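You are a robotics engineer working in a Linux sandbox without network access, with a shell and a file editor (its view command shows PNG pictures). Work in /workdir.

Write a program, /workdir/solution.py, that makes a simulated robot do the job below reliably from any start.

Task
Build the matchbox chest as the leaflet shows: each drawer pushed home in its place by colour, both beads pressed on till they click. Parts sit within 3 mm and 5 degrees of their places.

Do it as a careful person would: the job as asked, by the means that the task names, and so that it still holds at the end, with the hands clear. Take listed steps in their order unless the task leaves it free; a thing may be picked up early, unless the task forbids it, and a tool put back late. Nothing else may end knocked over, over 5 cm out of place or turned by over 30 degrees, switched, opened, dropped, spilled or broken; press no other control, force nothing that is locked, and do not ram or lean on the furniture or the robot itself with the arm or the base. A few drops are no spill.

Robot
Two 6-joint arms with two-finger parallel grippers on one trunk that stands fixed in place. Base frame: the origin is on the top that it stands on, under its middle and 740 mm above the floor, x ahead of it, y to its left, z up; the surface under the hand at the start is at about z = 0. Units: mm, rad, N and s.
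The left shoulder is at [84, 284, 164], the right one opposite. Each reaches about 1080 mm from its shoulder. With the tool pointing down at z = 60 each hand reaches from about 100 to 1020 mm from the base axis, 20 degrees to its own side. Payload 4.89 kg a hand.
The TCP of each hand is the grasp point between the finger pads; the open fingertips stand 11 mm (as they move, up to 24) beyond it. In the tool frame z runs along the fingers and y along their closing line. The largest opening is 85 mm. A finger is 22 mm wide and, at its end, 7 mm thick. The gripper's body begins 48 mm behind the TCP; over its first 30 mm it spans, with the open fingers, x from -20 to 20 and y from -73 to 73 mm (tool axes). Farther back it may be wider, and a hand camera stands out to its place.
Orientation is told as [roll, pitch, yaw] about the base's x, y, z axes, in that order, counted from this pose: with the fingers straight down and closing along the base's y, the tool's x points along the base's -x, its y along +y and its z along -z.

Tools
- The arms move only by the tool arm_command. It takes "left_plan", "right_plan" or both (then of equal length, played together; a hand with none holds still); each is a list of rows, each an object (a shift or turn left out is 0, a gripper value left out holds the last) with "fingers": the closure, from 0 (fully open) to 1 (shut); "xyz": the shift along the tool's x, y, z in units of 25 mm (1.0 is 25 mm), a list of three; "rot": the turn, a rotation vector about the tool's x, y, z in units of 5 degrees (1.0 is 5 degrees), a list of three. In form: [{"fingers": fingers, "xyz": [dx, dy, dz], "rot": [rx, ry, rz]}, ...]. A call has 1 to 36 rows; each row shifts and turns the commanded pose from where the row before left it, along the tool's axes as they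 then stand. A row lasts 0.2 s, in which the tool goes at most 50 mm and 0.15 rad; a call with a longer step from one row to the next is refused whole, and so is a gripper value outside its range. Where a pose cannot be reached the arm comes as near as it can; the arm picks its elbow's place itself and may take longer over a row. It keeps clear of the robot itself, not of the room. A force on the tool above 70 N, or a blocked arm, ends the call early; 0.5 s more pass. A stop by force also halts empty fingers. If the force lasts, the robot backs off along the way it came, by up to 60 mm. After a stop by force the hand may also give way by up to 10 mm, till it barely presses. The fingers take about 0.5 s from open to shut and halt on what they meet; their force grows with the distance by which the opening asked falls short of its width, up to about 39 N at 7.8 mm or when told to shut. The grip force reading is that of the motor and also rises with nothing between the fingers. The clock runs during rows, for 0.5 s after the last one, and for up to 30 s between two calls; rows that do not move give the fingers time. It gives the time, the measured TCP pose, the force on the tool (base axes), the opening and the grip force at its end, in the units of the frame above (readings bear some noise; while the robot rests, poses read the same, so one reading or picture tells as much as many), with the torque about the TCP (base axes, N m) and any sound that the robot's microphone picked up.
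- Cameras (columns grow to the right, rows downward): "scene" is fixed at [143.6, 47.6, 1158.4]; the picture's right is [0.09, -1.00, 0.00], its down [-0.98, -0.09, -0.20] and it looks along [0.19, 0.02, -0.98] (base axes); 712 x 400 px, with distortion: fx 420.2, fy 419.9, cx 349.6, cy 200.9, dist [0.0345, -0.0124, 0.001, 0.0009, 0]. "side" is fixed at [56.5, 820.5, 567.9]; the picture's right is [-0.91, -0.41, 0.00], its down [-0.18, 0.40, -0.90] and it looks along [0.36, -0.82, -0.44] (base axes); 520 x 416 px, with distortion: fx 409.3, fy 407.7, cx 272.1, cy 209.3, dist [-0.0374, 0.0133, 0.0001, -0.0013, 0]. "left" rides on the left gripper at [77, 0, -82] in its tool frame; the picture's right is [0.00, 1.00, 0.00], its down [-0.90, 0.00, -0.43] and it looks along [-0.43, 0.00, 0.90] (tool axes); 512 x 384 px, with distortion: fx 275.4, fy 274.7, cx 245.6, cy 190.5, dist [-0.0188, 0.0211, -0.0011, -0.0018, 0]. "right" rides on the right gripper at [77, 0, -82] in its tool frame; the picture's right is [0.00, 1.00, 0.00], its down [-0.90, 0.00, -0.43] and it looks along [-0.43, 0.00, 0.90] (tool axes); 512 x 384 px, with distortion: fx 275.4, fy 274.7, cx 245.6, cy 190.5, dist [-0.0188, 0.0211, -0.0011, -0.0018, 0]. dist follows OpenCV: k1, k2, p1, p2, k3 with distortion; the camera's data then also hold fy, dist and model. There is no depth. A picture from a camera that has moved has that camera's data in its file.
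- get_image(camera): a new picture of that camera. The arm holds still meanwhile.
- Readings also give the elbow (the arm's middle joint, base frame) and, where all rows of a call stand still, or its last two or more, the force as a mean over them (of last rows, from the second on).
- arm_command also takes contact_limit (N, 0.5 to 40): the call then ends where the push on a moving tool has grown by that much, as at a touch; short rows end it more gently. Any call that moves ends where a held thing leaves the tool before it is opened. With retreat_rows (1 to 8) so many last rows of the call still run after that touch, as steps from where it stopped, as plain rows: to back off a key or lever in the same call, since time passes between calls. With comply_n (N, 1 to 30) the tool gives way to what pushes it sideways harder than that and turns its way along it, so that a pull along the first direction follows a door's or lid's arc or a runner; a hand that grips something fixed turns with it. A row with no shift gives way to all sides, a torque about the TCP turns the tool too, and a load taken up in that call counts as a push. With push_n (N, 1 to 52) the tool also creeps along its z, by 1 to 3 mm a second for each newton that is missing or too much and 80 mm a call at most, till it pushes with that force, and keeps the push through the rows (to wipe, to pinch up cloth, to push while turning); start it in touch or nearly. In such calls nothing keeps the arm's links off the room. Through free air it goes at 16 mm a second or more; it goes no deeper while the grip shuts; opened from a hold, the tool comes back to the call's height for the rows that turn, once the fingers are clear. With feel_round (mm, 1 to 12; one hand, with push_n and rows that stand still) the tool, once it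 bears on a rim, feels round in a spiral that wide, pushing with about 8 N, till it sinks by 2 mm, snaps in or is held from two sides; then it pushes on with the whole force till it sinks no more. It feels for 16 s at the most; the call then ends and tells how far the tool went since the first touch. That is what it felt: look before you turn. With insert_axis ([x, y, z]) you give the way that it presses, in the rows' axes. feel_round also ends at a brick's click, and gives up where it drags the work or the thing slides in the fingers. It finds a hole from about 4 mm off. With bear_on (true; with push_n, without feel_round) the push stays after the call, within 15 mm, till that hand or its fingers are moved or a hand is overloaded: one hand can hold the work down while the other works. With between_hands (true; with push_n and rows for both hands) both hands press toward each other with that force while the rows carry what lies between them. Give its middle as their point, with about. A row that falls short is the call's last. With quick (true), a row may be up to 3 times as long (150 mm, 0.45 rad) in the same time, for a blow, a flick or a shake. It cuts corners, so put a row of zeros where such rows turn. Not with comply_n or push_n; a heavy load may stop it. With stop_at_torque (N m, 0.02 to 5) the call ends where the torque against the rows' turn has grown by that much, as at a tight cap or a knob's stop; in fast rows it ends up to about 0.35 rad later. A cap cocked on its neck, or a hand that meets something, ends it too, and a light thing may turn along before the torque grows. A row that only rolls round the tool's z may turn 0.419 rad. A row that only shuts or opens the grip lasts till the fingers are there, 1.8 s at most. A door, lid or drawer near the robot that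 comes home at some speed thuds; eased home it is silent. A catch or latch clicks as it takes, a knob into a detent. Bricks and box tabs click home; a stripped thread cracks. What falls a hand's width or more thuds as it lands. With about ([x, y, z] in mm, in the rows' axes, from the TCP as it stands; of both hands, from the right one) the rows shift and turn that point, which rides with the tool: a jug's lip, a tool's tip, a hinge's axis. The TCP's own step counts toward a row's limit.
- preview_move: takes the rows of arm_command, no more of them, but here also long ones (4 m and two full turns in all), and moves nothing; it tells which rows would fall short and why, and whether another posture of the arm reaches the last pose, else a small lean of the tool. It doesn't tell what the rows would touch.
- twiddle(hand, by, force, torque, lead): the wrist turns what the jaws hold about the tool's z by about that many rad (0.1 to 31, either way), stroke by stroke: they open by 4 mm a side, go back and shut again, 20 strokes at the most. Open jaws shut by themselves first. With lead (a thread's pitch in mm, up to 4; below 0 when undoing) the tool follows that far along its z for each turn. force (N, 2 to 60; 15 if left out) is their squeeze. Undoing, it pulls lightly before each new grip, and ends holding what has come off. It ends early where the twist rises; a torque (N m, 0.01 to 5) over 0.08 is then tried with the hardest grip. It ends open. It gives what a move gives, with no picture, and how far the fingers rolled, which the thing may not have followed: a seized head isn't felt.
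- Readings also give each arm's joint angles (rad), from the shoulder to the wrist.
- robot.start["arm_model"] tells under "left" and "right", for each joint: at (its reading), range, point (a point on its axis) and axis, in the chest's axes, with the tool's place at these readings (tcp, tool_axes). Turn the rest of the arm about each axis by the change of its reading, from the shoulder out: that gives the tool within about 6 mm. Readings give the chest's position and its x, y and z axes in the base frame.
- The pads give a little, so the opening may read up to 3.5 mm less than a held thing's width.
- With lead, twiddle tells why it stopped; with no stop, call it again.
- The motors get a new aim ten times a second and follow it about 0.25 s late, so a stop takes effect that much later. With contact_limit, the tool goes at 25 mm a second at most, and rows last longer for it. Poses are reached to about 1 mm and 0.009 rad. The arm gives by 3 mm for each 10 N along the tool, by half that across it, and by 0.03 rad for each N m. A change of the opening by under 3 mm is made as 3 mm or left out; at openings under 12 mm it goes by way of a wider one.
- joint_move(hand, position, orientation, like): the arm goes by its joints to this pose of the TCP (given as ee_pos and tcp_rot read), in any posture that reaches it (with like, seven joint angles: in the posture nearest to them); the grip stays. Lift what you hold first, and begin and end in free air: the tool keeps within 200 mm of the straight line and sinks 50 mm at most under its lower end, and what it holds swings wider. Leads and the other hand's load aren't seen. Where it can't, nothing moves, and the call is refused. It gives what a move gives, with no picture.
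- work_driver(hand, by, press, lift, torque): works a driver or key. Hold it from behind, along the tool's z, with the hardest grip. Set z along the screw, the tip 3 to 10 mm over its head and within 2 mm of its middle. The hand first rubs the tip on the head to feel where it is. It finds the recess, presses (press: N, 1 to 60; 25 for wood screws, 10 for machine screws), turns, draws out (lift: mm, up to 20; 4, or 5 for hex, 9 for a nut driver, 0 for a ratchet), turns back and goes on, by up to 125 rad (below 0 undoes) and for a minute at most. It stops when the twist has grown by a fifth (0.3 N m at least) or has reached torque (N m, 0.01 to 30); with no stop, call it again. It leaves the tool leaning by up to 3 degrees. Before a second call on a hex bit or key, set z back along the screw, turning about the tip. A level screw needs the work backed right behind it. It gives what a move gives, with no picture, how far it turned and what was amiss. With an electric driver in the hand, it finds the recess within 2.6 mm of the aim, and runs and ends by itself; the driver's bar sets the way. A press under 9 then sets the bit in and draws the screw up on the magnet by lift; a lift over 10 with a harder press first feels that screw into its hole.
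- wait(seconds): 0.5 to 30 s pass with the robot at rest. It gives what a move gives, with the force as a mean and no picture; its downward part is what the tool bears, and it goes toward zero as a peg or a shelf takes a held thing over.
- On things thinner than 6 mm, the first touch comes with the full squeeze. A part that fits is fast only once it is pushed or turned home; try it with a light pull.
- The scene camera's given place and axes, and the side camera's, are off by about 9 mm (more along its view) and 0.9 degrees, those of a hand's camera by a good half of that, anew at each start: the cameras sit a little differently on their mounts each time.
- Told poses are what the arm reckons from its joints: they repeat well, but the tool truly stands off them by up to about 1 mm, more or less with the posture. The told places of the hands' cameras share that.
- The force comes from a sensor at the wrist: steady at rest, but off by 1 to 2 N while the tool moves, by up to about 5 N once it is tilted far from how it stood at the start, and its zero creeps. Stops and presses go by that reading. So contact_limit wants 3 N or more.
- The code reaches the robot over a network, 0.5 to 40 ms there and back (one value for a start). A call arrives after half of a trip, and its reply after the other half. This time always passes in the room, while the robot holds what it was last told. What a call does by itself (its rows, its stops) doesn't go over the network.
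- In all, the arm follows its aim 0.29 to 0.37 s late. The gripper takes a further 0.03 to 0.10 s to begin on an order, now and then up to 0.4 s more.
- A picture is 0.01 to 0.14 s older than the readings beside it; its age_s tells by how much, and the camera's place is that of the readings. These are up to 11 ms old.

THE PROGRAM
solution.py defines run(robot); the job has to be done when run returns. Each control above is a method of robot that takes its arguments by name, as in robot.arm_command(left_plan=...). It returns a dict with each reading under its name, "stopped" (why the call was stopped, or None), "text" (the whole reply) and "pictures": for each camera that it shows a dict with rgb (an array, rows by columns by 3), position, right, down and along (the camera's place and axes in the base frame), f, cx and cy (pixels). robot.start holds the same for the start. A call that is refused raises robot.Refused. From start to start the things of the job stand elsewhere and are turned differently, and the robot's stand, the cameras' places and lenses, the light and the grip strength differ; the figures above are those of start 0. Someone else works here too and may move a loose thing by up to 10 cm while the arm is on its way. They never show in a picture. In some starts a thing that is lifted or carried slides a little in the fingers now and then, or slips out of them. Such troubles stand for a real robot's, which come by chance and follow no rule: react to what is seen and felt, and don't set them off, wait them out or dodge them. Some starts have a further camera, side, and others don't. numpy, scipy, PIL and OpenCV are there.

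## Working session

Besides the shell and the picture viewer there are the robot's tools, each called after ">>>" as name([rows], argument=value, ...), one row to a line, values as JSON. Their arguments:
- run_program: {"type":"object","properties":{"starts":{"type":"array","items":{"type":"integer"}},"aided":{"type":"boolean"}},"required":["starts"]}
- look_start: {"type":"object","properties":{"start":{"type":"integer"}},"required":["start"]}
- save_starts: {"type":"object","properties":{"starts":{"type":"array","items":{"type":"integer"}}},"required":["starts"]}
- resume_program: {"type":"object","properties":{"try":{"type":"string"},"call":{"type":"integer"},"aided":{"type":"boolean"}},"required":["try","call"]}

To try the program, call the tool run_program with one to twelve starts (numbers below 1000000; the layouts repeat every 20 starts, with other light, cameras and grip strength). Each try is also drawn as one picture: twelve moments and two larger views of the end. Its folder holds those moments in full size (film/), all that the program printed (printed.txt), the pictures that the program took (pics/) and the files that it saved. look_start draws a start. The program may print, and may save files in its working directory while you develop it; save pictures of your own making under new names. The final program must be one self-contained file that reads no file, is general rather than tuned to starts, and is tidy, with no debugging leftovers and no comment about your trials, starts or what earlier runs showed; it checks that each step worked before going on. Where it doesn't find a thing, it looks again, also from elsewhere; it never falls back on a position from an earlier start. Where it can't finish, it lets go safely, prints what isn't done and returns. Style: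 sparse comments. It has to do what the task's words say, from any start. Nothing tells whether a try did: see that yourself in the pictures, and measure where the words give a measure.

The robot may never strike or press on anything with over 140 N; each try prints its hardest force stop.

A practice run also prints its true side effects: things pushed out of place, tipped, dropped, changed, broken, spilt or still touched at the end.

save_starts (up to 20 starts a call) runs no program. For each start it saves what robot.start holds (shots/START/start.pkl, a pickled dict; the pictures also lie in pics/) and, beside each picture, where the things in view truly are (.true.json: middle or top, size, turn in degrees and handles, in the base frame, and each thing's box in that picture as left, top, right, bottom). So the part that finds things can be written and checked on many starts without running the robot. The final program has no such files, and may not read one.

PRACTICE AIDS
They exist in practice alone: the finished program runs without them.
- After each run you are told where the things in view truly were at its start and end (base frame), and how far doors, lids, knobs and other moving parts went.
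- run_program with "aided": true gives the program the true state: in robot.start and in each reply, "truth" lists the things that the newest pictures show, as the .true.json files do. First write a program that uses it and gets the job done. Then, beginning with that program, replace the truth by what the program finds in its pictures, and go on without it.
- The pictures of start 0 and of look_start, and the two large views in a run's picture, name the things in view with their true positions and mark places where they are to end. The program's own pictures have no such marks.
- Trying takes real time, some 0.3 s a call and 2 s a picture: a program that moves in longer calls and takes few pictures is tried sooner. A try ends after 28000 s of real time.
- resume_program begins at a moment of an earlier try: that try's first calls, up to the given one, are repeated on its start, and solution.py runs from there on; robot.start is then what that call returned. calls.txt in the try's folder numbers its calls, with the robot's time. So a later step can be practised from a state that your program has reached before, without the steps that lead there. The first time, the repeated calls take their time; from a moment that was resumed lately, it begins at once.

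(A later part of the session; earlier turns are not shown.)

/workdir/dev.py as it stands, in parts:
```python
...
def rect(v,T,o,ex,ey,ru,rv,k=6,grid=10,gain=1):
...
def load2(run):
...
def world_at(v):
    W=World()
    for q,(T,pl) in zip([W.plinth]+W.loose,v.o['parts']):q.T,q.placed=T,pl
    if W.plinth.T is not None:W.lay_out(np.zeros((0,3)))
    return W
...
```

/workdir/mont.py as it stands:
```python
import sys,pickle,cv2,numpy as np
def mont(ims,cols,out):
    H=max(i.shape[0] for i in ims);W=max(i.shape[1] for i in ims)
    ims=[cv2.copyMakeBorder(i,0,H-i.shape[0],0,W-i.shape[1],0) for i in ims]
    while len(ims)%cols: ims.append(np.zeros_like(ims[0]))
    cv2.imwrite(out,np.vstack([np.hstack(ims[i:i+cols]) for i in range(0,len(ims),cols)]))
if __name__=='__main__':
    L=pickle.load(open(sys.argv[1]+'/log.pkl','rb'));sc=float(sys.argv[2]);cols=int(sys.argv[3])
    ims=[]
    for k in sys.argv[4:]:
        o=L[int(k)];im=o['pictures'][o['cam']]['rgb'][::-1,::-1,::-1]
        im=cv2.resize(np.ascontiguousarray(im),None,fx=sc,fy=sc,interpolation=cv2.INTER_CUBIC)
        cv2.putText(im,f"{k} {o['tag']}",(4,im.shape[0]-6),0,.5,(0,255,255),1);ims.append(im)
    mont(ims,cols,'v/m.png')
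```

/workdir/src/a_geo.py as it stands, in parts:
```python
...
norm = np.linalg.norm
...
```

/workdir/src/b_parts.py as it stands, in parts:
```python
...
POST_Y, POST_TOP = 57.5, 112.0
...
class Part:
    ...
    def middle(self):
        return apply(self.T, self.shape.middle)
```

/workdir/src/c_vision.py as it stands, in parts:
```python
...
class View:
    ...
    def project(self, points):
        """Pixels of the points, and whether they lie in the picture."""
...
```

View /workdir/v/m.png

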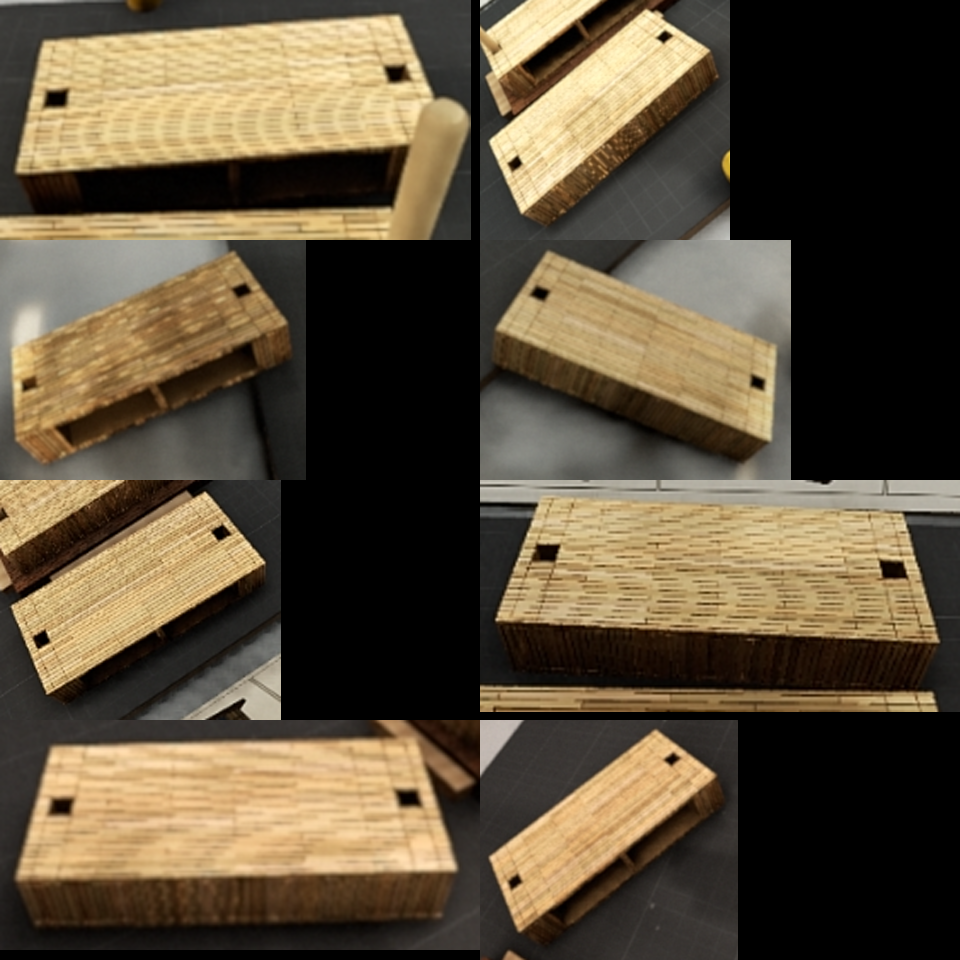

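```bash
cd /workdir && cat > t22.py <<'E'
from dev import *
ims=[]
for r,ks,pos in(('018_start5',(60,61),(254.9,3)),('018_start7',(60,61),(474.4,-82.8)),('018_start5',(43,44),(423.8,174.7)),('018_start7',(70,71),(384.7,95.9))):
    V,c=load2(r)
    W=world_at(V[ks[1]+1]);p=min(W.storeys,key=lambda p:norm(p.middle[:2]-pos))
    for k in ks:
        for y in(-POST_Y,POST_Y):ims.append(rect(V[k],p.T,(0,y,27),X,Y,(-9,9),(-9,9),k=12,grid=4))
mont(ims,4,'v/m.png')
E
OMP_NUM_THREADS=1 python3 t22.py; grep -a -B3 " DROP" runs/01[5-8]*/dbg.txt | grep -av FORCED | grep -a -B3 "] DROP" | grep -a "DROP\|down\|STOPPED" | cut -c6-110; echo; sed -n '/===== 3/,$p' runs/018_start8/dbg.txt | grep -av "best\|settle\|chest\|support" | cut -c1-140 | head -50
```

```text
016_start4/dbg.txt-[162 193s p37] down [-0.44 -0.16  0.03] [-0.4 -0.1 -0.1]
016_start4/dbg.txt-[165 196s p37] STOPPED stopped in row 3 (left hand): the held thing left the tool; the
016_start4/dbg.txt:[165 196s p37] DROP storey [375.8  75.3  61.4] y-90 t0 49.2 stopped in row 3 (left han
016_start4/dbg.txt-[1124 1407s p160] STOPPED stopped in row 6 (left hand): the held thing left the tool; 
016_start4/dbg.txt:[1124 1407s p160] DROP blue drawer [342.4 -12.7 130.6] y-90 t0 37.2 stopped in row 6 (
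017_start1/dbg.txt-[708 934s p126] down [ 0.18 -0.09 -0.62] [ 1.1  0.1 -0.8]
017_start1/dbg.txt-[713 939s p126] STOPPED stopped in row 5 (left hand): the held thing left the tool; th
017_start1/dbg.txt:[713 939s p126] DROP crest [404.6  94.8 160.1] y-90 t0 0.0
017_start12/dbg.txt-[263 353s p67] down [ 0.15  0.27 -0.74] [-0.3  0.1  0.7]
017_start12/dbg.txt-[266 357s p67] STOPPED stopped in row 3 (left hand): the held thing left the tool; th
017_start12/dbg.txt:[266 357s p67] DROP top [342.3 261.5  51.3] y-47 t0 48.0
018_start7/dbg.txt-[347 467s p83] down [-0.03 -0.4   0.26] [-0.3  0.   0.7]
018_start7/dbg.txt-[352 476s p83] STOPPED stopped in row 24 (left hand): the held thing left the tool; th
018_start7/dbg.txt:[352 476s p83] DROP top [415.2  32.1 141. ] y-33 t0 50.4

[259 346s p64] ===== 3 top
[265 361s p66] examined top [387.8 261.8  16.9] y24 t0 1.01 2
[267 361s p66] plan left cost 0.0 73 [24. -0. -0.] [-91.  -0.   0.]
[270 365s p67] hover top [-0.07  0.17 -0.12] [0.21 0.14] 0.96
[273 370s p67] down [-0.16 -0.29  0.36] [ 1.2 -0.3  0.6]
[278 379s p67] FORCED DROP top [389.2 -71.4 146.9] y-91 t0 18 21
[278 379s p67] TROUBLE the top was dropped
[289 388s p70] verify top 0.0 [-1.78 -0.09  2.46] 1.3 0.09
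[289 388s p70] verify top 7.0 [ 0.86  2.03 15.65] 2.1 0.43
[289 388s p70] verify top 14.0 [-0.18  5.66 19.35] 2.1 0.82
[289 388s p70] verify top 21.0 [-0.18  5.44 19.31] 2.1 0.77
[289 388s p70] found again top [389.1 -71.1 125.1] y-91 t0
[298 394s p73] verify top 0.0 [-1.21 -0.2   1.75] 3.3 0.09
[298 394s p73] verify top 7.0 [ 0.89  1.47 15.33] 2.0 0.41
[298 394s p73] verify top 14.0 [-0.11  5.75 19.46] 2.1 0.82
[298 394s p73] verify top 21.0 [-0.11  5.75 19.46] 2.1 0.82
[302 402s p73] touch 19.300017006111887 [ 1.3 -0.5  1.5]
[303 404s p73] press 9 19.200017006111892 [-0.4  1.2 10. ]
[314 415s p76] verify top 0.0 [-1.34 -0.06  1.13] 2.0 0.1
[314 415s p76] verify top 7.0 [ 0.84  1.75 16.12] 2.2 0.41
[314 415s p76] verify top 14.0 [-0.12  5.68 19.71] 2.2 0.81
[314 415s p76] verify top 21.0 [-0.12  5.68 19.71] 2.2 0.81
[318 423s p76] touch 19.300017006111887 [ 1.  -0.3  1.7]
[319 425s p76] press 12 19.100017006111898 [-1.4  1.7 12.6]
[330 435s p79] verify top 0.0 [-1.81 -0.01  2.44] 2.7 0.1
[330 435s p79] verify top 7.0 [ 0.9   1.51 15.55] 2.1 0.42
[330 435s p79] verify top 14.0 [-0.09  5.72 19.57] 2.2 0.84
[330 435s p79] verify top 21.0 [-0.09  5.72 19.57] 2.2 0.83
[334 443s p79] touch 19.200017006111892 [ 1.  -0.6  1.8]
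[335 445s p79] press 15 19.000017006111875 [-1.4  1.6 14.4]
[346 456s p82] verify top 0.0 [-0.98  0.29  0.53] 2.6 0.09
[346 456s p82] verify top 7.0 [ 1.05  1.29 15.11] 2.2 0.41
[346 456s p82] verify top 14.0 [-0.06  5.5  19.36] 2.3 0.82
[346 456s p82] verify top 21.0 [-0.06  5.49 19.36] 2.3 0.82
[350 464s p82] touch 19.200017006111892 [1.1 0.  1.7]
[351 466s p82] press 18 19.000017006111875 [-2.1  2.8 17.3]
[362 477s p85] verify top 0.0 [-1.67  0.1   1.9 ] 2.1 0.12
[362 477s p85] verify top 14.0 [-0.    5.71 19.6 ] 2.3 0.84
[362 477s p85] verify top 21.0 [-1.000e-02  5.710e+00  1.961e+01] 2.3 0.84
[362 477s p85] TROUBLE the top is not in its seat
[372 484s p88] verify top 0.0 [-1.48  0.01  2.42] 0.8 0.1
[372 484s p88] verify top 7.0 [ 1.01  2.08 15.73] 2.3 0.42
[372 484s p88] verify top 14.0 [ 0.04  5.62 19.46] 2.3 0.76
[372 484s p88] verify top 21.0 [ 0.04  5.61 19.46] 2.3 0.76
[372 484s p88] found again top [389.1 -71.1 125.2] y-91 t0
[381 491s p91] verify top 0.0 [-1.02 -0.06  0.48] 2.8 0.09
[381 491s p91] verify top 14.0 [ 0.    5.58 19.54] 2.3 0.82
[381 491s p91] verify top 21.0 [ 0.    5.57 19.54] 2.3 0.82
[381 491s p91] TROUBLE the top is not in its seat
[391 498s p94] verify top 0.0 [-1.21  0.31  1.05] 1.0 0.09
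```

View /workdir/v/m.png

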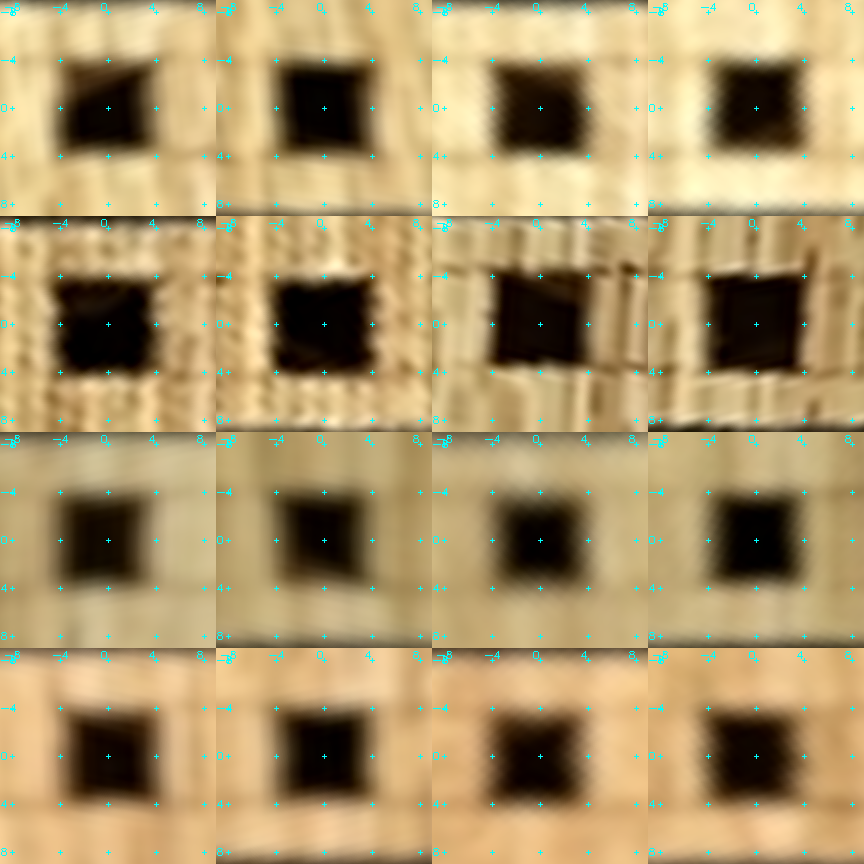

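```bash
cd /workdir && for s in 5 7 10; do echo "# $s"; sed -n '/===== 6/,/===== 7/p' runs/018_start$s/dbg.txt | grep -av "best\|settle\|chest\|support\|hover\|verify" | cut -c1-150 | head -24; done; sed -n '/===== 12/,$p' runs/018_start7/dbg.txt | grep -av "best\|settle\|chest\|support\|reach" | cut -c1-150 | head -30
```

```text
# 5
[634 838s p143] ===== 6 crest
[637 842s p143] reach left [231. 325. 138.   0.  12.  -0.] (row 3: the arm would meet the robot's body; short by 12.0 mm and 0.01
[638 842s p143] reach left [231. 325. 138.   0.  12.  -0.] (row 3: the arm would meet the robot's body; short by 8.0 mm and 0.0 r
[639 842s p143] reach left [231. 325. 138.   0.  12.  -0.] (row 11: the arm would meet the robot's body; short by 41.0 mm and 0.0
[640 842s p143] reach left [231. 325. 138.   0.  12.  -0.] (row 10: the arm would meet the robot's body; short by 6.0 mm and 0.0 
[644 845s p144] reach left [ 243.  297.  134. -150.    8.  -16.] (row 3: the arm would meet the robot's body; short by 2.0 mm and 0.279
[647 851s p145] examined crest [233.8 324.6  33.2] y-90 t0 0.56 2
[648 851s p145] reach left [234. 325.  53. -90.   0.   0.] (row 12: the arm would meet the robot's body; short by 13.0 mm and 0.0
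[649 851s p145] reach left [234. 325.  53.  90.  -0.  -0.] (row 21: the arm would meet the robot's body; short by 13.0 mm and 0.0
[651 851s p145] plan left cost 1.5 19.2 [-90. -15.   0.] [ 90. -15.   0.]
[667 876s p149] down [0.23 0.41 0.08] [-0.1 -0.5 -0.4]
[672 884s p149] HEARD heard: thud
[672 884s p149] FORCED DROP crest [317.8  78.8 160.1] y38 t0 17 20
[672 884s p149] TROUBLE the crest was dropped
[695 916s p156] found again crest [319.6  77.   19.9] y-159 t79
[696 916s p156] reach left [ 258.  111.   90. -180.  -28.   28.] (row 4: the arm would meet the robot's body; short by 19.0 mm and 0.08
[697 916s p156] reach left [ 258.  111.   90. -180.  -28.   28.] (row 6: the arm would meet the robot's body; short by 14.0 mm and 0.0 
[698 916s p156] reach left [ 258.  111.   90. -180.  -28.   28.] (row 7: the arm would meet the robot's body; short by 35.0 mm and 0.05
[699 916s p156] reach left [ 258.  111.   90. -180.  -28.   28.] (row 9: the arm would meet the robot's body; short by 14.0 mm and 0.0 
[705 927s p158] examined crest [319.1  79.1  22.5] y-160 t75 0.87 2
[709 931s p158] staging crest left [-69.  15.  -2.] [-0. -0.  0.] [300. 180.  15.] 0.0
[714 940s p159] down [-0.44 -0.42  0.27] [-0.3  0.7  0.9]
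[717 943s p159] TROUBLE the left arm finds no way to [370.   4. 232.]
[732 962s p161] examined crest [321.4 179.1  14.9] y-89 t90 0.71 2
# 7
[724 1062s p156] ===== 6 crest
[730 1073s p158] examined crest [280.7 282.3  33. ] y-90 t0 0.54 2
[732 1073s p158] plan left cost 0.0 19.2 [-90.   0.   0.] [90. -0.  0.]
[747 1092s p162] down [ 0.37 -0.07 -0.18] [-0.6 -0.7  0.7]
[752 1097s p162] FORCED DROP crest [280.8 281.7 160.4] y-90 t1 0 3
[752 1097s p162] TROUBLE the crest was dropped
[766 1119s p166] found again crest [280.8 281.3  33. ] y-90 t1
[772 1130s p168] examined crest [280.6 282.3  33. ] y-90 t0 0.53 2
[774 1130s p168] plan left cost 0.0 19.2 [-90.   0.   0.] [90.  0.  0.]
[789 1150s p172] down [-0.26 -0.19 -0.07] [-0.7 -0.4  1. ]
[796 1164s p172] rim crest 0.44 [-0.2 -0.2  1.4]
[800 1170s p172] insert crest (0, 0) left 0.04 short 0 [0.62 0.35 0.04] [-0.2 -0.3  4.4]
[812 1184s p175] ===== 7 blue drawer of storey 1
# 10
[678 901s p157] ===== 6 crest
[686 914s p159] examined crest [284.3 225.3  32.9] y-90 t0 0.58 2
[688 914s p159] plan left cost 0.0 19.2 [-90.  -0.  -0.] [90. -0.  0.]
[704 939s p163] down [-0.1  -0.16  0.16] [0.4 0.2 0.6]
[709 948s p163] HEARD heard: thud
[709 948s p163] FORCED DROP crest [378.8 -37.4 160.6] y47 t0 19 22
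[709 948s p163] TROUBLE the crest was dropped
[733 980s p170] found again crest [363.1   4.4  31.8] y25 t1
[739 992s p172] examined crest [363.1   4.3  32.5] y25 t0 0.65 2
[741 992s p172] plan left cost 1.5 19.2 [ 25. -15.   0.] [-90. -15.   0.]
[756 1010s p176] down [-0.07 -0.47  0.41] [ 0.6 -0.3  1. ]
[763 1021s p176] rim crest 0.94 [ 0.  -0.1  1.1]
[769 1029s p176] insert crest (0, 0) left 0.25 short 0 [ 0.34 -0.17  0.25] [-1.6  1.   5.4]
[781 1040s p179] ===== 7 blue drawer of storey 1
[1313 1885s p264] ===== 12 red drawer of storey 3
[1319 1895s p266] examined red drawer [241.3 -71.1  22.3] y-134 t179 0.66 2
[1323 1901s p266] staging red drawer right [-88.  45.   1.] [ 90. -45.   0.] [ 314. -240.   35.] 0.0
[1326 1911s p267] hover red drawer [ 0.16 -0.1   0.29] [0.34 0.37] 0.34
[1329 1916s p267] down [-0.44 -0.04 -0.46] [-1.8 -1.1 -1. ]
[1335 1927s p268] in hand red drawer 2 [-0.19  0.78 -0.31] [0.61 0.06 0.02] 0.78
[1346 1944s p270] examined red drawer [ 308.1 -250.9   35.1] y-90 t90 0.87 2
[1350 1951s p270] staging red drawer right [ 90. -45.   0.] [90. 45.  0.] [ 364. -260.   12.] 1.0
[1353 1958s p271] hover red drawer [0.47 0.33 0.24] [0.62 0.71] 0.85
[1356 1963s p271] down [-0.28 -0.16 -0.  ] [-1.6 -1.5 -1. ]
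[1362 1970s p272] in hand red drawer 2 [-0.35 -1.61 -0.29] [-0.86  0.03 -0.05] 0.72
[1362 1970s p272] SLID
[1378 1998s p275] examined red drawer [ 359.4 -258.9   22.2] y95 t179 0.65 3
[1382 2003s p275] staging red drawer right [90. 45.  1.] [ 90. -45.   0.] [ 404. -280.   35.] 0.0
[1385 2011s p276] hover red drawer [-0.12  0.07 -0.15] [0.2  0.63] 0.65
[1388 2016s p276] down [-0.34  0.12 -0.44] [0.3 0.2 0.4]
[1394 2023s p277] in hand red drawer 2 [-0.28  0.24 -0.93] [0.83 0.1  0.03] 0.7
[1405 2041s p279] examined red drawer [ 398.9 -289.7   34.9] y-90 t90 0.84 2
[1409 2048s p279] staging red drawer right [91. 45.  0.] [ 90. -45.   0.] [ 444. -320.   12.] 1.0
[1412 2054s p280] hover red drawer [-0.24 -0.33  0.33] [0.52 0.58] 0.74
[1415 2059s p280] down [ 0.24 -0.68  0.02] [ 0.6  0.7 -0.2]
[1417 2062s p280] not gripped 55.2
[1426 2075s p282] examined red drawer [ 393.  -282.1   34.7] y-94 t90 0.8 2
[1430 2082s p282] staging red drawer right [ 85. -30.   0.] [ 90. -30.  -0.] [ 414. -340.   35.] 0.0
[1433 2089s p283] hover red drawer [0.47 0.33 1.  ] [1.16 2.06] 0.81
[1436 2094s p283] down [-0.21  0.18 -0.35] [-1.3 -1.  -0.6]
[1442 2099s p284] in hand red drawer 2 [-0.12 -0.95  0.53] [ 3.16 -0.07 -0.04] 0.73
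[1442 2099s p284] SLID
[1453 2116s p286] examined red drawer [ 408.1 -331.8   35.1] y-92 t90 0.85 2
[1457 2123s p286] staging red drawer right [89. 45.  1.] [ 90. -45.   0.] [ 364. -340.   12.] 1.0
```

```bash
cd /workdir && sed -n '/===== 6/,/===== 7/p' runs/018_start5/dbg.txt | grep -av "best\|settle\|chest\|support\|hover\|verify" | cut -c1-150 | sed -n '25,50p'; grep -a "FORCED\|found again\|TROUBLE.*row" runs/018_start{5,7,10}/dbg.txt | cut -c15-110 | grep -a "drawer\|bead\|top\|row"; cat > t22.py <<'E'
from dev import *
V,c=load2('018_start7');ims=[]
for k in(264,265,268,269,272,274,277,278):
    v=V[k];t=min([t for t in v.o['truth'] if 'drawer' in t['name']],key=lambda t:-t['tilt']);print(k,t['centre'],t['yaw'],t['tilt'])
    px=v.project(np.array([t['centre']],float))[0][0].astype(int);lo=np.maximum(px-75,0)
    ims.append(cv2.resize(np.ascontiguousarray(v.rgb[lo[1]:lo[1]+150,lo[0]:lo[0]+150,::-1][::-1,::-1]),(240,240),interpolation=cv2.INTER_CUBIC))
mont(ims,4,'v/m.png')
E
OMP_NUM_THREADS=1 python3 t22.py
```

```text
[736 968s p161] staging crest left [ 0. -0.  0.] [-0. -0.  0.] [300. 230.  15.] 0.0
[741 976s p162] down [ 0.43 -0.11  0.13] [-0.1  0.3  0.3]
[773 1027s p164] examined crest [403.6 140.   32.2] y-90 t0 0.67 2
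[775 1027s p164] plan left cost 0.0 19.2 [-90.   0.  -0.] [-90.  -0.   0.]
[782 1036s p165] down [-0.09 -0.07 -0.15] [-0.5  0.3  0.3]
[789 1046s p165] rim crest 0.43 [-0.4  0.6  1.4]
[793 1051s p165] insert crest (0, 0) left -0.17 short 0 [ 0.05  0.29 -0.17] [-0.7  0.7  4.1]
[805 1061s p168] ===== 7 blue drawer of storey 1
5/dbg.txt:[343 447s p83] FORCED DROP top [343.6 215.3 141.3] y-2 t4 10 13
5/dbg.txt:[357 463s p87] found again top [345.1 267.4  16.9] y18 t0
5/dbg.txt:[451 590s p105] FORCED DROP bead [248.7 -73.1 115.7] y-70 t0 1 4
5/dbg.txt:[466 612s p109] found again bead [ 204.  -129.2   21.6] y-90 t0
5/dbg.txt:[502 670s p117] FORCED DROP bead [318.9  28.2 144.3] y-82 t0 6 9
5/dbg.txt:[526 699s p124] found again bead [256.8   2.   21.1] y-90 t0
5/dbg.txt:[836 1101s p174] FORCED DROP blue drawer [276.6 -54.1 150.2] y-23 t0 11 14
5/dbg.txt:[856 1128s p180] found again blue drawer [274.8 -77.7  26.6] y1 t11
5/dbg.txt:[1134 1506s p222] FORCED DROP green drawer [ 350.9 -143.   150.5] y-57 t0 4 7
5/dbg.txt:[1148 1524s p226] found again green drawer [ 387.6 -232.8   21.5] y-54 t1
5/dbg.txt:[1268 1636s p239] FORCED DROP red drawer [ 264.3 -197.9  150.5] y-141 t0 12 15
5/dbg.txt:[1283 1658s p243] found again red drawer [ 261.2 -252.5   22.2] y-163 t1
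7/dbg.txt:[375 502s p90] found again top [421.2  54.9  16.4] y-19 t0
7/dbg.txt:[405 558s p96] found again top [424.   59.5  16.8] y-19 t0
7/dbg.txt:[478 668s p110] FORCED DROP bead [ 187.1 -139.7  172.4] y-90 t90 1 4
7/dbg.txt:[493 691s p114] found again bead [ 206.7 -139.2    8.2] y155 t180
7/dbg.txt:[531 747s p122] FORCED DROP bead [ 260.6 -169.8  105.1] y-65 t0 0 3
7/dbg.txt:[545 766s p126] found again bead [ 238.8 -197.3   20.6] y-90 t0
7/dbg.txt:[834 1220s p181] found again blue drawer [ 444.9 -230.7   22.2] y-96 t0
7/dbg.txt:[847 1242s p185] found again green drawer [ 437.1 -305.3   22. ] y-90 t0
7/dbg.txt:[934 1358s p199] FORCED DROP green drawer [ 307.5 -197.    70. ] y-119 t0 2 5
7/dbg.txt:[949 1383s p203] found again green drawer [ 303.9 -273.1   22.5] y-146 t0
7/dbg.txt:[1033 1496s p219] found again red drawer [ 462.7 -416.5   22.2] y89 t1
7/dbg.txt:[1052 1531s p222] FORCED DROP red drawer [309.2 -37.8 121.4] y-90 t0 26 29
7/dbg.txt:[1076 1563s p229] found again red drawer [241.3 -71.2  22.2] y-149 t180
7/dbg.txt:[1104 1603s p232] FORCED DROP red drawer [ 391.9 -253.2  149.7] y-76 t0 16 19
7/dbg.txt:[1119 1625s p236] found again red drawer [ 374.9 -252.7   22.5] y-83 t0
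7/dbg.txt:[1601 2357s p306] TROUBLE row 12 steps farther than a row can; nothing moved
7/dbg.txt:[1602 2357s p306] TROUBLE row 12 steps farther than a row can; nothing moved
7/dbg.txt:[1603 2357s p306] TROUBLE row 12 steps farther than a row can; nothing moved
7/dbg.txt:[1604 2357s p306] TROUBLE row 12 steps farther than a row can; nothing moved
7/dbg.txt:[1676 2468s p321] found again red drawer [ 401.4 -263.6   22. ] y73 t179
7/dbg.txt:[1718 2537s p330] found again red drawer [ 397.5 -251.4   22. ] y108 t179
7/dbg.txt:[1758 2598s p339] found again red drawer [ 676.9 -608.5   31.1] y155 t90
7/dbg.txt:[1777 2630s p345] found again red drawer [ 393.6 -243.6   23.9] y-111 t179
7/dbg.txt:[2135 3210s p400] found again red drawer [ 402.5 -269.2   22. ] y94 t180
10/dbg.txt:[399 532s p97] FORCED DROP top [387.   21.6 138.2] y-118 t0 5 8
10/dbg.txt:[413 553s p101] found again top [385.3 117.4  16.5] y-136 t0
10/dbg.txt:[494 660s p119] FORCED DROP bead [295.8 -90.3 111.2] y-68 t0 0 3
10/dbg.txt:[517 686s p126] found again bead [264.3 -98.7  20.2] y-90 t0
10/dbg.txt:[544 728s p131] FORCED DROP bead [329.1 -90.9 123.6] y-90 t0 2 5
10/dbg.txt:[567 755s p138] found again bead [ 236.  -134.7   19.9] y-90 t0
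10/dbg.txt:[865 1146s p192] FORCED DROP green drawer [ 311.8 -216.8   70.4] y-90 t0 2 5
10/dbg.txt:[889 1177s p199] found again green drawer [ 312.1 -320.    21.1] y-96 t0
10/dbg.txt:[908 1204s p202] FORCED DROP green drawer [ 403.  -299.1  150.5] y-90 t0 2 5
10/dbg.txt:[923 1226s p206] found again green drawer [ 436.5 -357.5   21.2] y-97 t0
10/dbg.txt:[1047 1396s p223] FORCED DROP red drawer [ 332.2 -150.4  149.9] y-112 t0 21 24
10/dbg.txt:[1070 1424s p230] found again red drawer [ 284.9 -150.5   21.6] y-13 t0
264 [241.0, -71.0, 22.0] -88.0 180
265 [241.0, -71.0, 22.0] -88.0 180
268 [309.0, -251.0, 35.0] 128.0 90
269 [309.0, -251.0, 35.0] 128.0 90
272 [359.0, -258.0, 22.0] 90.0 180
274 [359.0, -258.0, 22.0] 90.0 180
277 [399.0, -289.0, 35.0] 129.0 90
278 [399.0, -289.0, 35.0] 129.0 90
```

View /workdir/v/m.png

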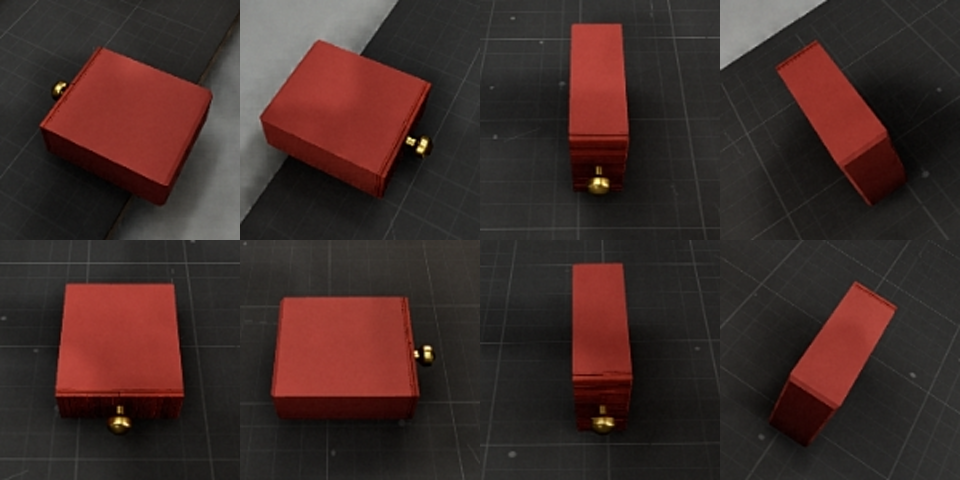

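```bash
cd /workdir && sed -n '/===== 2/,/===== 4/p' runs/018_start7/dbg.txt | grep -av "best\|support" | cut -c1-140 | sed -n '2,46p'
```

```text
[287 387s p72] examined storey [384.7  95.9  25.7] y61 t0 0.88 2
[289 387s p72] plan left cost 0.0 72 [61. -0. -0.] [-90.  -0.   0.]
[298 399s p75] chest [390.05 -69.59  12.1 ] -0.33 0.52
[301 405s p76] hover storey [ 0.01 -0.01  0.25] [0.25 0.18] 0.92
[304 410s p76] down [ 0.44  0.21 -0.16] [0.1 0.1 0.3]
[310 420s p77] in hand storey 2 [ 0.04 -0.55  0.6 ] [-0.35 -0.   -0.04] 0.74
[312 423s p77] settle 0 [-0.2 -0.4 -0. ] 0.45
[313 424s p77] insert storey (0, 0) left 44.7 short 0 [-0.42 -0.31 44.7 ] [-0.9 -0.6 -0.1]
[316 428s p77] settle 0 [ 0.4 -0.1 -0.1] 0.17
[317 429s p77] insert storey (1, 0) left 46.1 short 0 [ 1.78 -0.08 46.1 ] [-0.2 -0.3  1.1]
[320 433s p77] settle 0 [ 0.1  0.2 -0.2] 0.17
[321 437s p77] insert storey (-1, 0) left -0.2 short 0 [-1.08 -0.05 -0.2 ] [-0.1  0.2  4.3]
[333 447s p80] chest [389.31 -70.14  12.17] -0.39 0.52
[333 447s p80] verify storey 0.0 [0.17 0.   0.01] 0.7 0.69
[333 447s p80] ===== 3 top
[339 457s p82] examined top [484.  307.9  16.2] y124 t1 0.99 2
[341 457s p82] plan left cost 0.0 73 [124.  -0.   1.] [-90.  -0.   0.]
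[341 457s p82] chest [389.3  -70.14  12.17] -0.39 0.52
[344 462s p83] hover top [-0.09  0.18  0.45] [0.49 0.15] 0.92
[347 467s p83] down [-0.03 -0.4   0.26] [-0.3  0.   0.7]
[352 476s p83] STOPPED stopped in row 24 (left hand): the held thing left the tool; the commanded pose is now the measured one
[352 476s p83] DROP top [415.2  32.1 141. ] y-33 t0 50.4
[352 476s p83] TROUBLE the top slipped out of the fingers
[363 485s p86] chest [389.58 -71.51  11.91] -0.38 0.12
[363 485s p86] verify top 0.0 [ 0.11  0.07 -8.03] 0.3 0.01
[375 502s p90] found again top [421.2  54.9  16.4] y-19 t0
[382 520s p92] examined top [421.3  55.3  16.5] y-19 t1 0.96 2
[392 542s p92] dragged top [421.3  55.3  16.5] y-19 t1 [20. 35.  0.] 0 0
[392 542s p92] lost top [421.3  55.3  16.5] y-19 t1
[405 558s p96] found again top [424.   59.5  16.8] y-19 t0
[412 576s p98] examined top [424.   59.8  16.4] y-19 t1 0.94 2
[414 576s p98] plan left cost 2.0 73 [-19.  -0.  -1.] [-90.  -0.   0.]
[414 576s p98] chest [389.32 -70.1   12.29] -0.38 0.57
[418 582s p99] hover top [0.07 0.22 0.33] [0.4  0.11] 0.97
[420 586s p99] down [ 0.   -0.19 -0.34] [-1.  -0.7  1.1]
[426 594s p100] in hand top 2 [ 0.21 -0.82 -0.02] [-0.34  0.01 -0.1 ] 0.72
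[428 597s p100] settle 0 [ 0.4  0.1 -0. ] 0.31
[429 599s p100] insert top (0, 0) left -0.2 short 0 [ 0.5   0.02 -0.2 ] [-1.7  0.6  4.7]
[441 609s p103] chest [389.8  -70.72  12.09] -0.4 0.71
[441 609s p103] verify top 0.0 [ 0.01  0.   -0.03] 0.1 0.8
[441 609s p103] ===== 4 left bead
```

```bash
cd /workdir && ls runs/018_start7; sed -n '383,393p' runs/018_start7/calls.txt | cut -c1-260; sed -n '/===== 4/,/===== 6/p' runs/018_start7/dbg.txt | grep -av "best\|support\|reach\|bore\|settle" | cut -c1-140 | head -50
```

```text
calls.txt
checks.pkl
dbg.txt
film
film.png
log.pkl
pics
printed.txt
solution.py
383 520.8 s preview_move
384 525.6 s arm_command
385 529.7 s arm_command
386 529.8 s preview_move
387 529.9 s preview_move
388 533.9 s arm_command
389 535.7 s arm_command
390 537.0 s arm_command
391 540.3 s arm_command
392 541.7 s arm_command
393 543.2 s arm_command
[441 609s p103] ===== 4 left bead
[459 645s p107] examined bead [ 186.8 -139.     8.1] y-90 t90 0.74 4
[461 645s p107] plan right cost 8.2 30 [ -0. -15.   0.] [120.  75.   0.]
[467 652s p109] chest [388.86 -71.13  12.08] -0.51 0.78
[470 658s p110] hover bead [ 0.15  0.2  -0.25] [0.35 0.  ] 0.75
[473 663s p110] down [-0.56  0.39  0.41] [-0.9 -0.6  0.1]
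[478 668s p110] FORCED DROP bead [ 187.1 -139.7  172.4] y-90 t90 1 4
[478 668s p110] TROUBLE the bead was dropped
[493 691s p114] found again bead [ 206.7 -139.2    8.2] y155 t180
[509 724s p118] examined bead [ 239.4 -197.2   20.6] y-90 t0 0.88 4
[511 724s p118] plan right cost 0.0 30 [30. -0.  0.] [-1. -0.  0.]
[520 733s p121] chest [388.79 -70.32  13.9 ] -0.4 0.62
[523 737s p122] hover bead [-0.1   0.31 -0.02] [0.33 0.  ] 0.98
[526 742s p122] down [ 0.16 -0.43 -0.17] [-0.3  0.2  0.4]
[531 747s p122] FORCED DROP bead [ 260.6 -169.8  105.1] y-65 t0 0 3
[531 747s p122] TROUBLE the bead was dropped
[545 766s p126] found again bead [ 238.8 -197.3   20.6] y-90 t0
[561 797s p130] examined bead [ 238.7 -196.9   20.5] y-90 t0 0.89 4
[563 797s p130] plan right cost 0.0 30 [30.  0.  0.] [-0. -0.  0.]
[572 806s p133] chest [388.78 -70.4   13.75] -0.35 0.6
[575 809s p134] hover bead [0.22 0.39 0.03] [0.45 0.  ] 0.99
[578 815s p134] down [0.49 0.1  0.72] [ 0.3  0.3 -0.5]
[585 824s p134] rim bead 0.2 [-0.2  0.   0.5]
[589 830s p134] insert bead (0, 0) left 1.3 short 2 [0.1  0.26 1.3 ] [-0.2  0.8  3.7]
[595 838s p134] touch 1.0995837244846314 [-0.2  0.5  0.7]
[596 840s p134] HEARD heard: snap
[596 840s p134] press 25 -0.5004162755153914 [-2.2 -3.1 23.9]
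[607 848s p137] chest [388.35 -69.59  14.42] -0.02 0.68
[607 848s p137] verify bead 0 [ 0.87 -0.07 -0.92] 0.1 0.95
[607 848s p137] ===== 5 right bead
[621 875s p141] examined bead [ 206.4 -139.2    8.3] y12 t180 0.83 4
[625 882s p141] staging bead right [  0. -15.  -0.] [-0. 26.  0.] [359. 100.  27.] -0.8
[628 907s p142] hover bead [ 0.06  0.31 -0.02] [0.32 0.  ] 0.53
[631 913s p142] down [ 0.87 -0.13  0.11] [-0.6 -0.4 -0.3]
[653 951s p146] examined bead [365.8 100.2  21.1] y-108 t139 0.73 4
[657 957s p146] staging bead left [-18. -19.   0.] [-0. 30.  0.] [366. 150.  20.] 0.0
[660 970s p147] hover bead [ 0.01 -0.2   0.06] [0.21 0.  ] 0.84
[663 975s p147] down [-0.3   0.19 -0.63] [-0.4 -0.1  0.7]
[684 1005s p151] examined bead [373.3 149.4  20.4] y-90 t90 0.78 4
[686 1005s p151] plan left cost 8.2 30 [ -0. -15.   0.] [-60.  75.  -0.]
[689 1014s p152] chest [388.14 -68.32  11.62] 0.49 0.77
[692 1019s p153] hover bead [ 0.25  0.08 -0.03] [0.27 0.  ] 0.77
[695 1024s p153] down [ 0.68 -0.09 -0.61] [-0.8 -0.4  0.8]
[702 1036s p153] rim bead -0.11 [ 2.3 -1.3  2.5]
[706 1042s p153] insert bead (0, 0) left 2.09 short 3.5 [-0.34 -0.15  2.09] [ 1.7 -0.7  1.7]
[712 1052s p153] touch 0.8000000000000114 [-0.2 -1.   2.6]
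[713 1053s p153] HEARD heard: snap
[713 1053s p153] press 25 -1.1999999999999886 [-1.4  1.1 24.6]
[724 1062s p156] chest [386.17 -63.48  13.72] -0.06 0.47
[724 1062s p156] verify bead 0 [ 0.9   1.13 -0.71] 0.4 0.96
```

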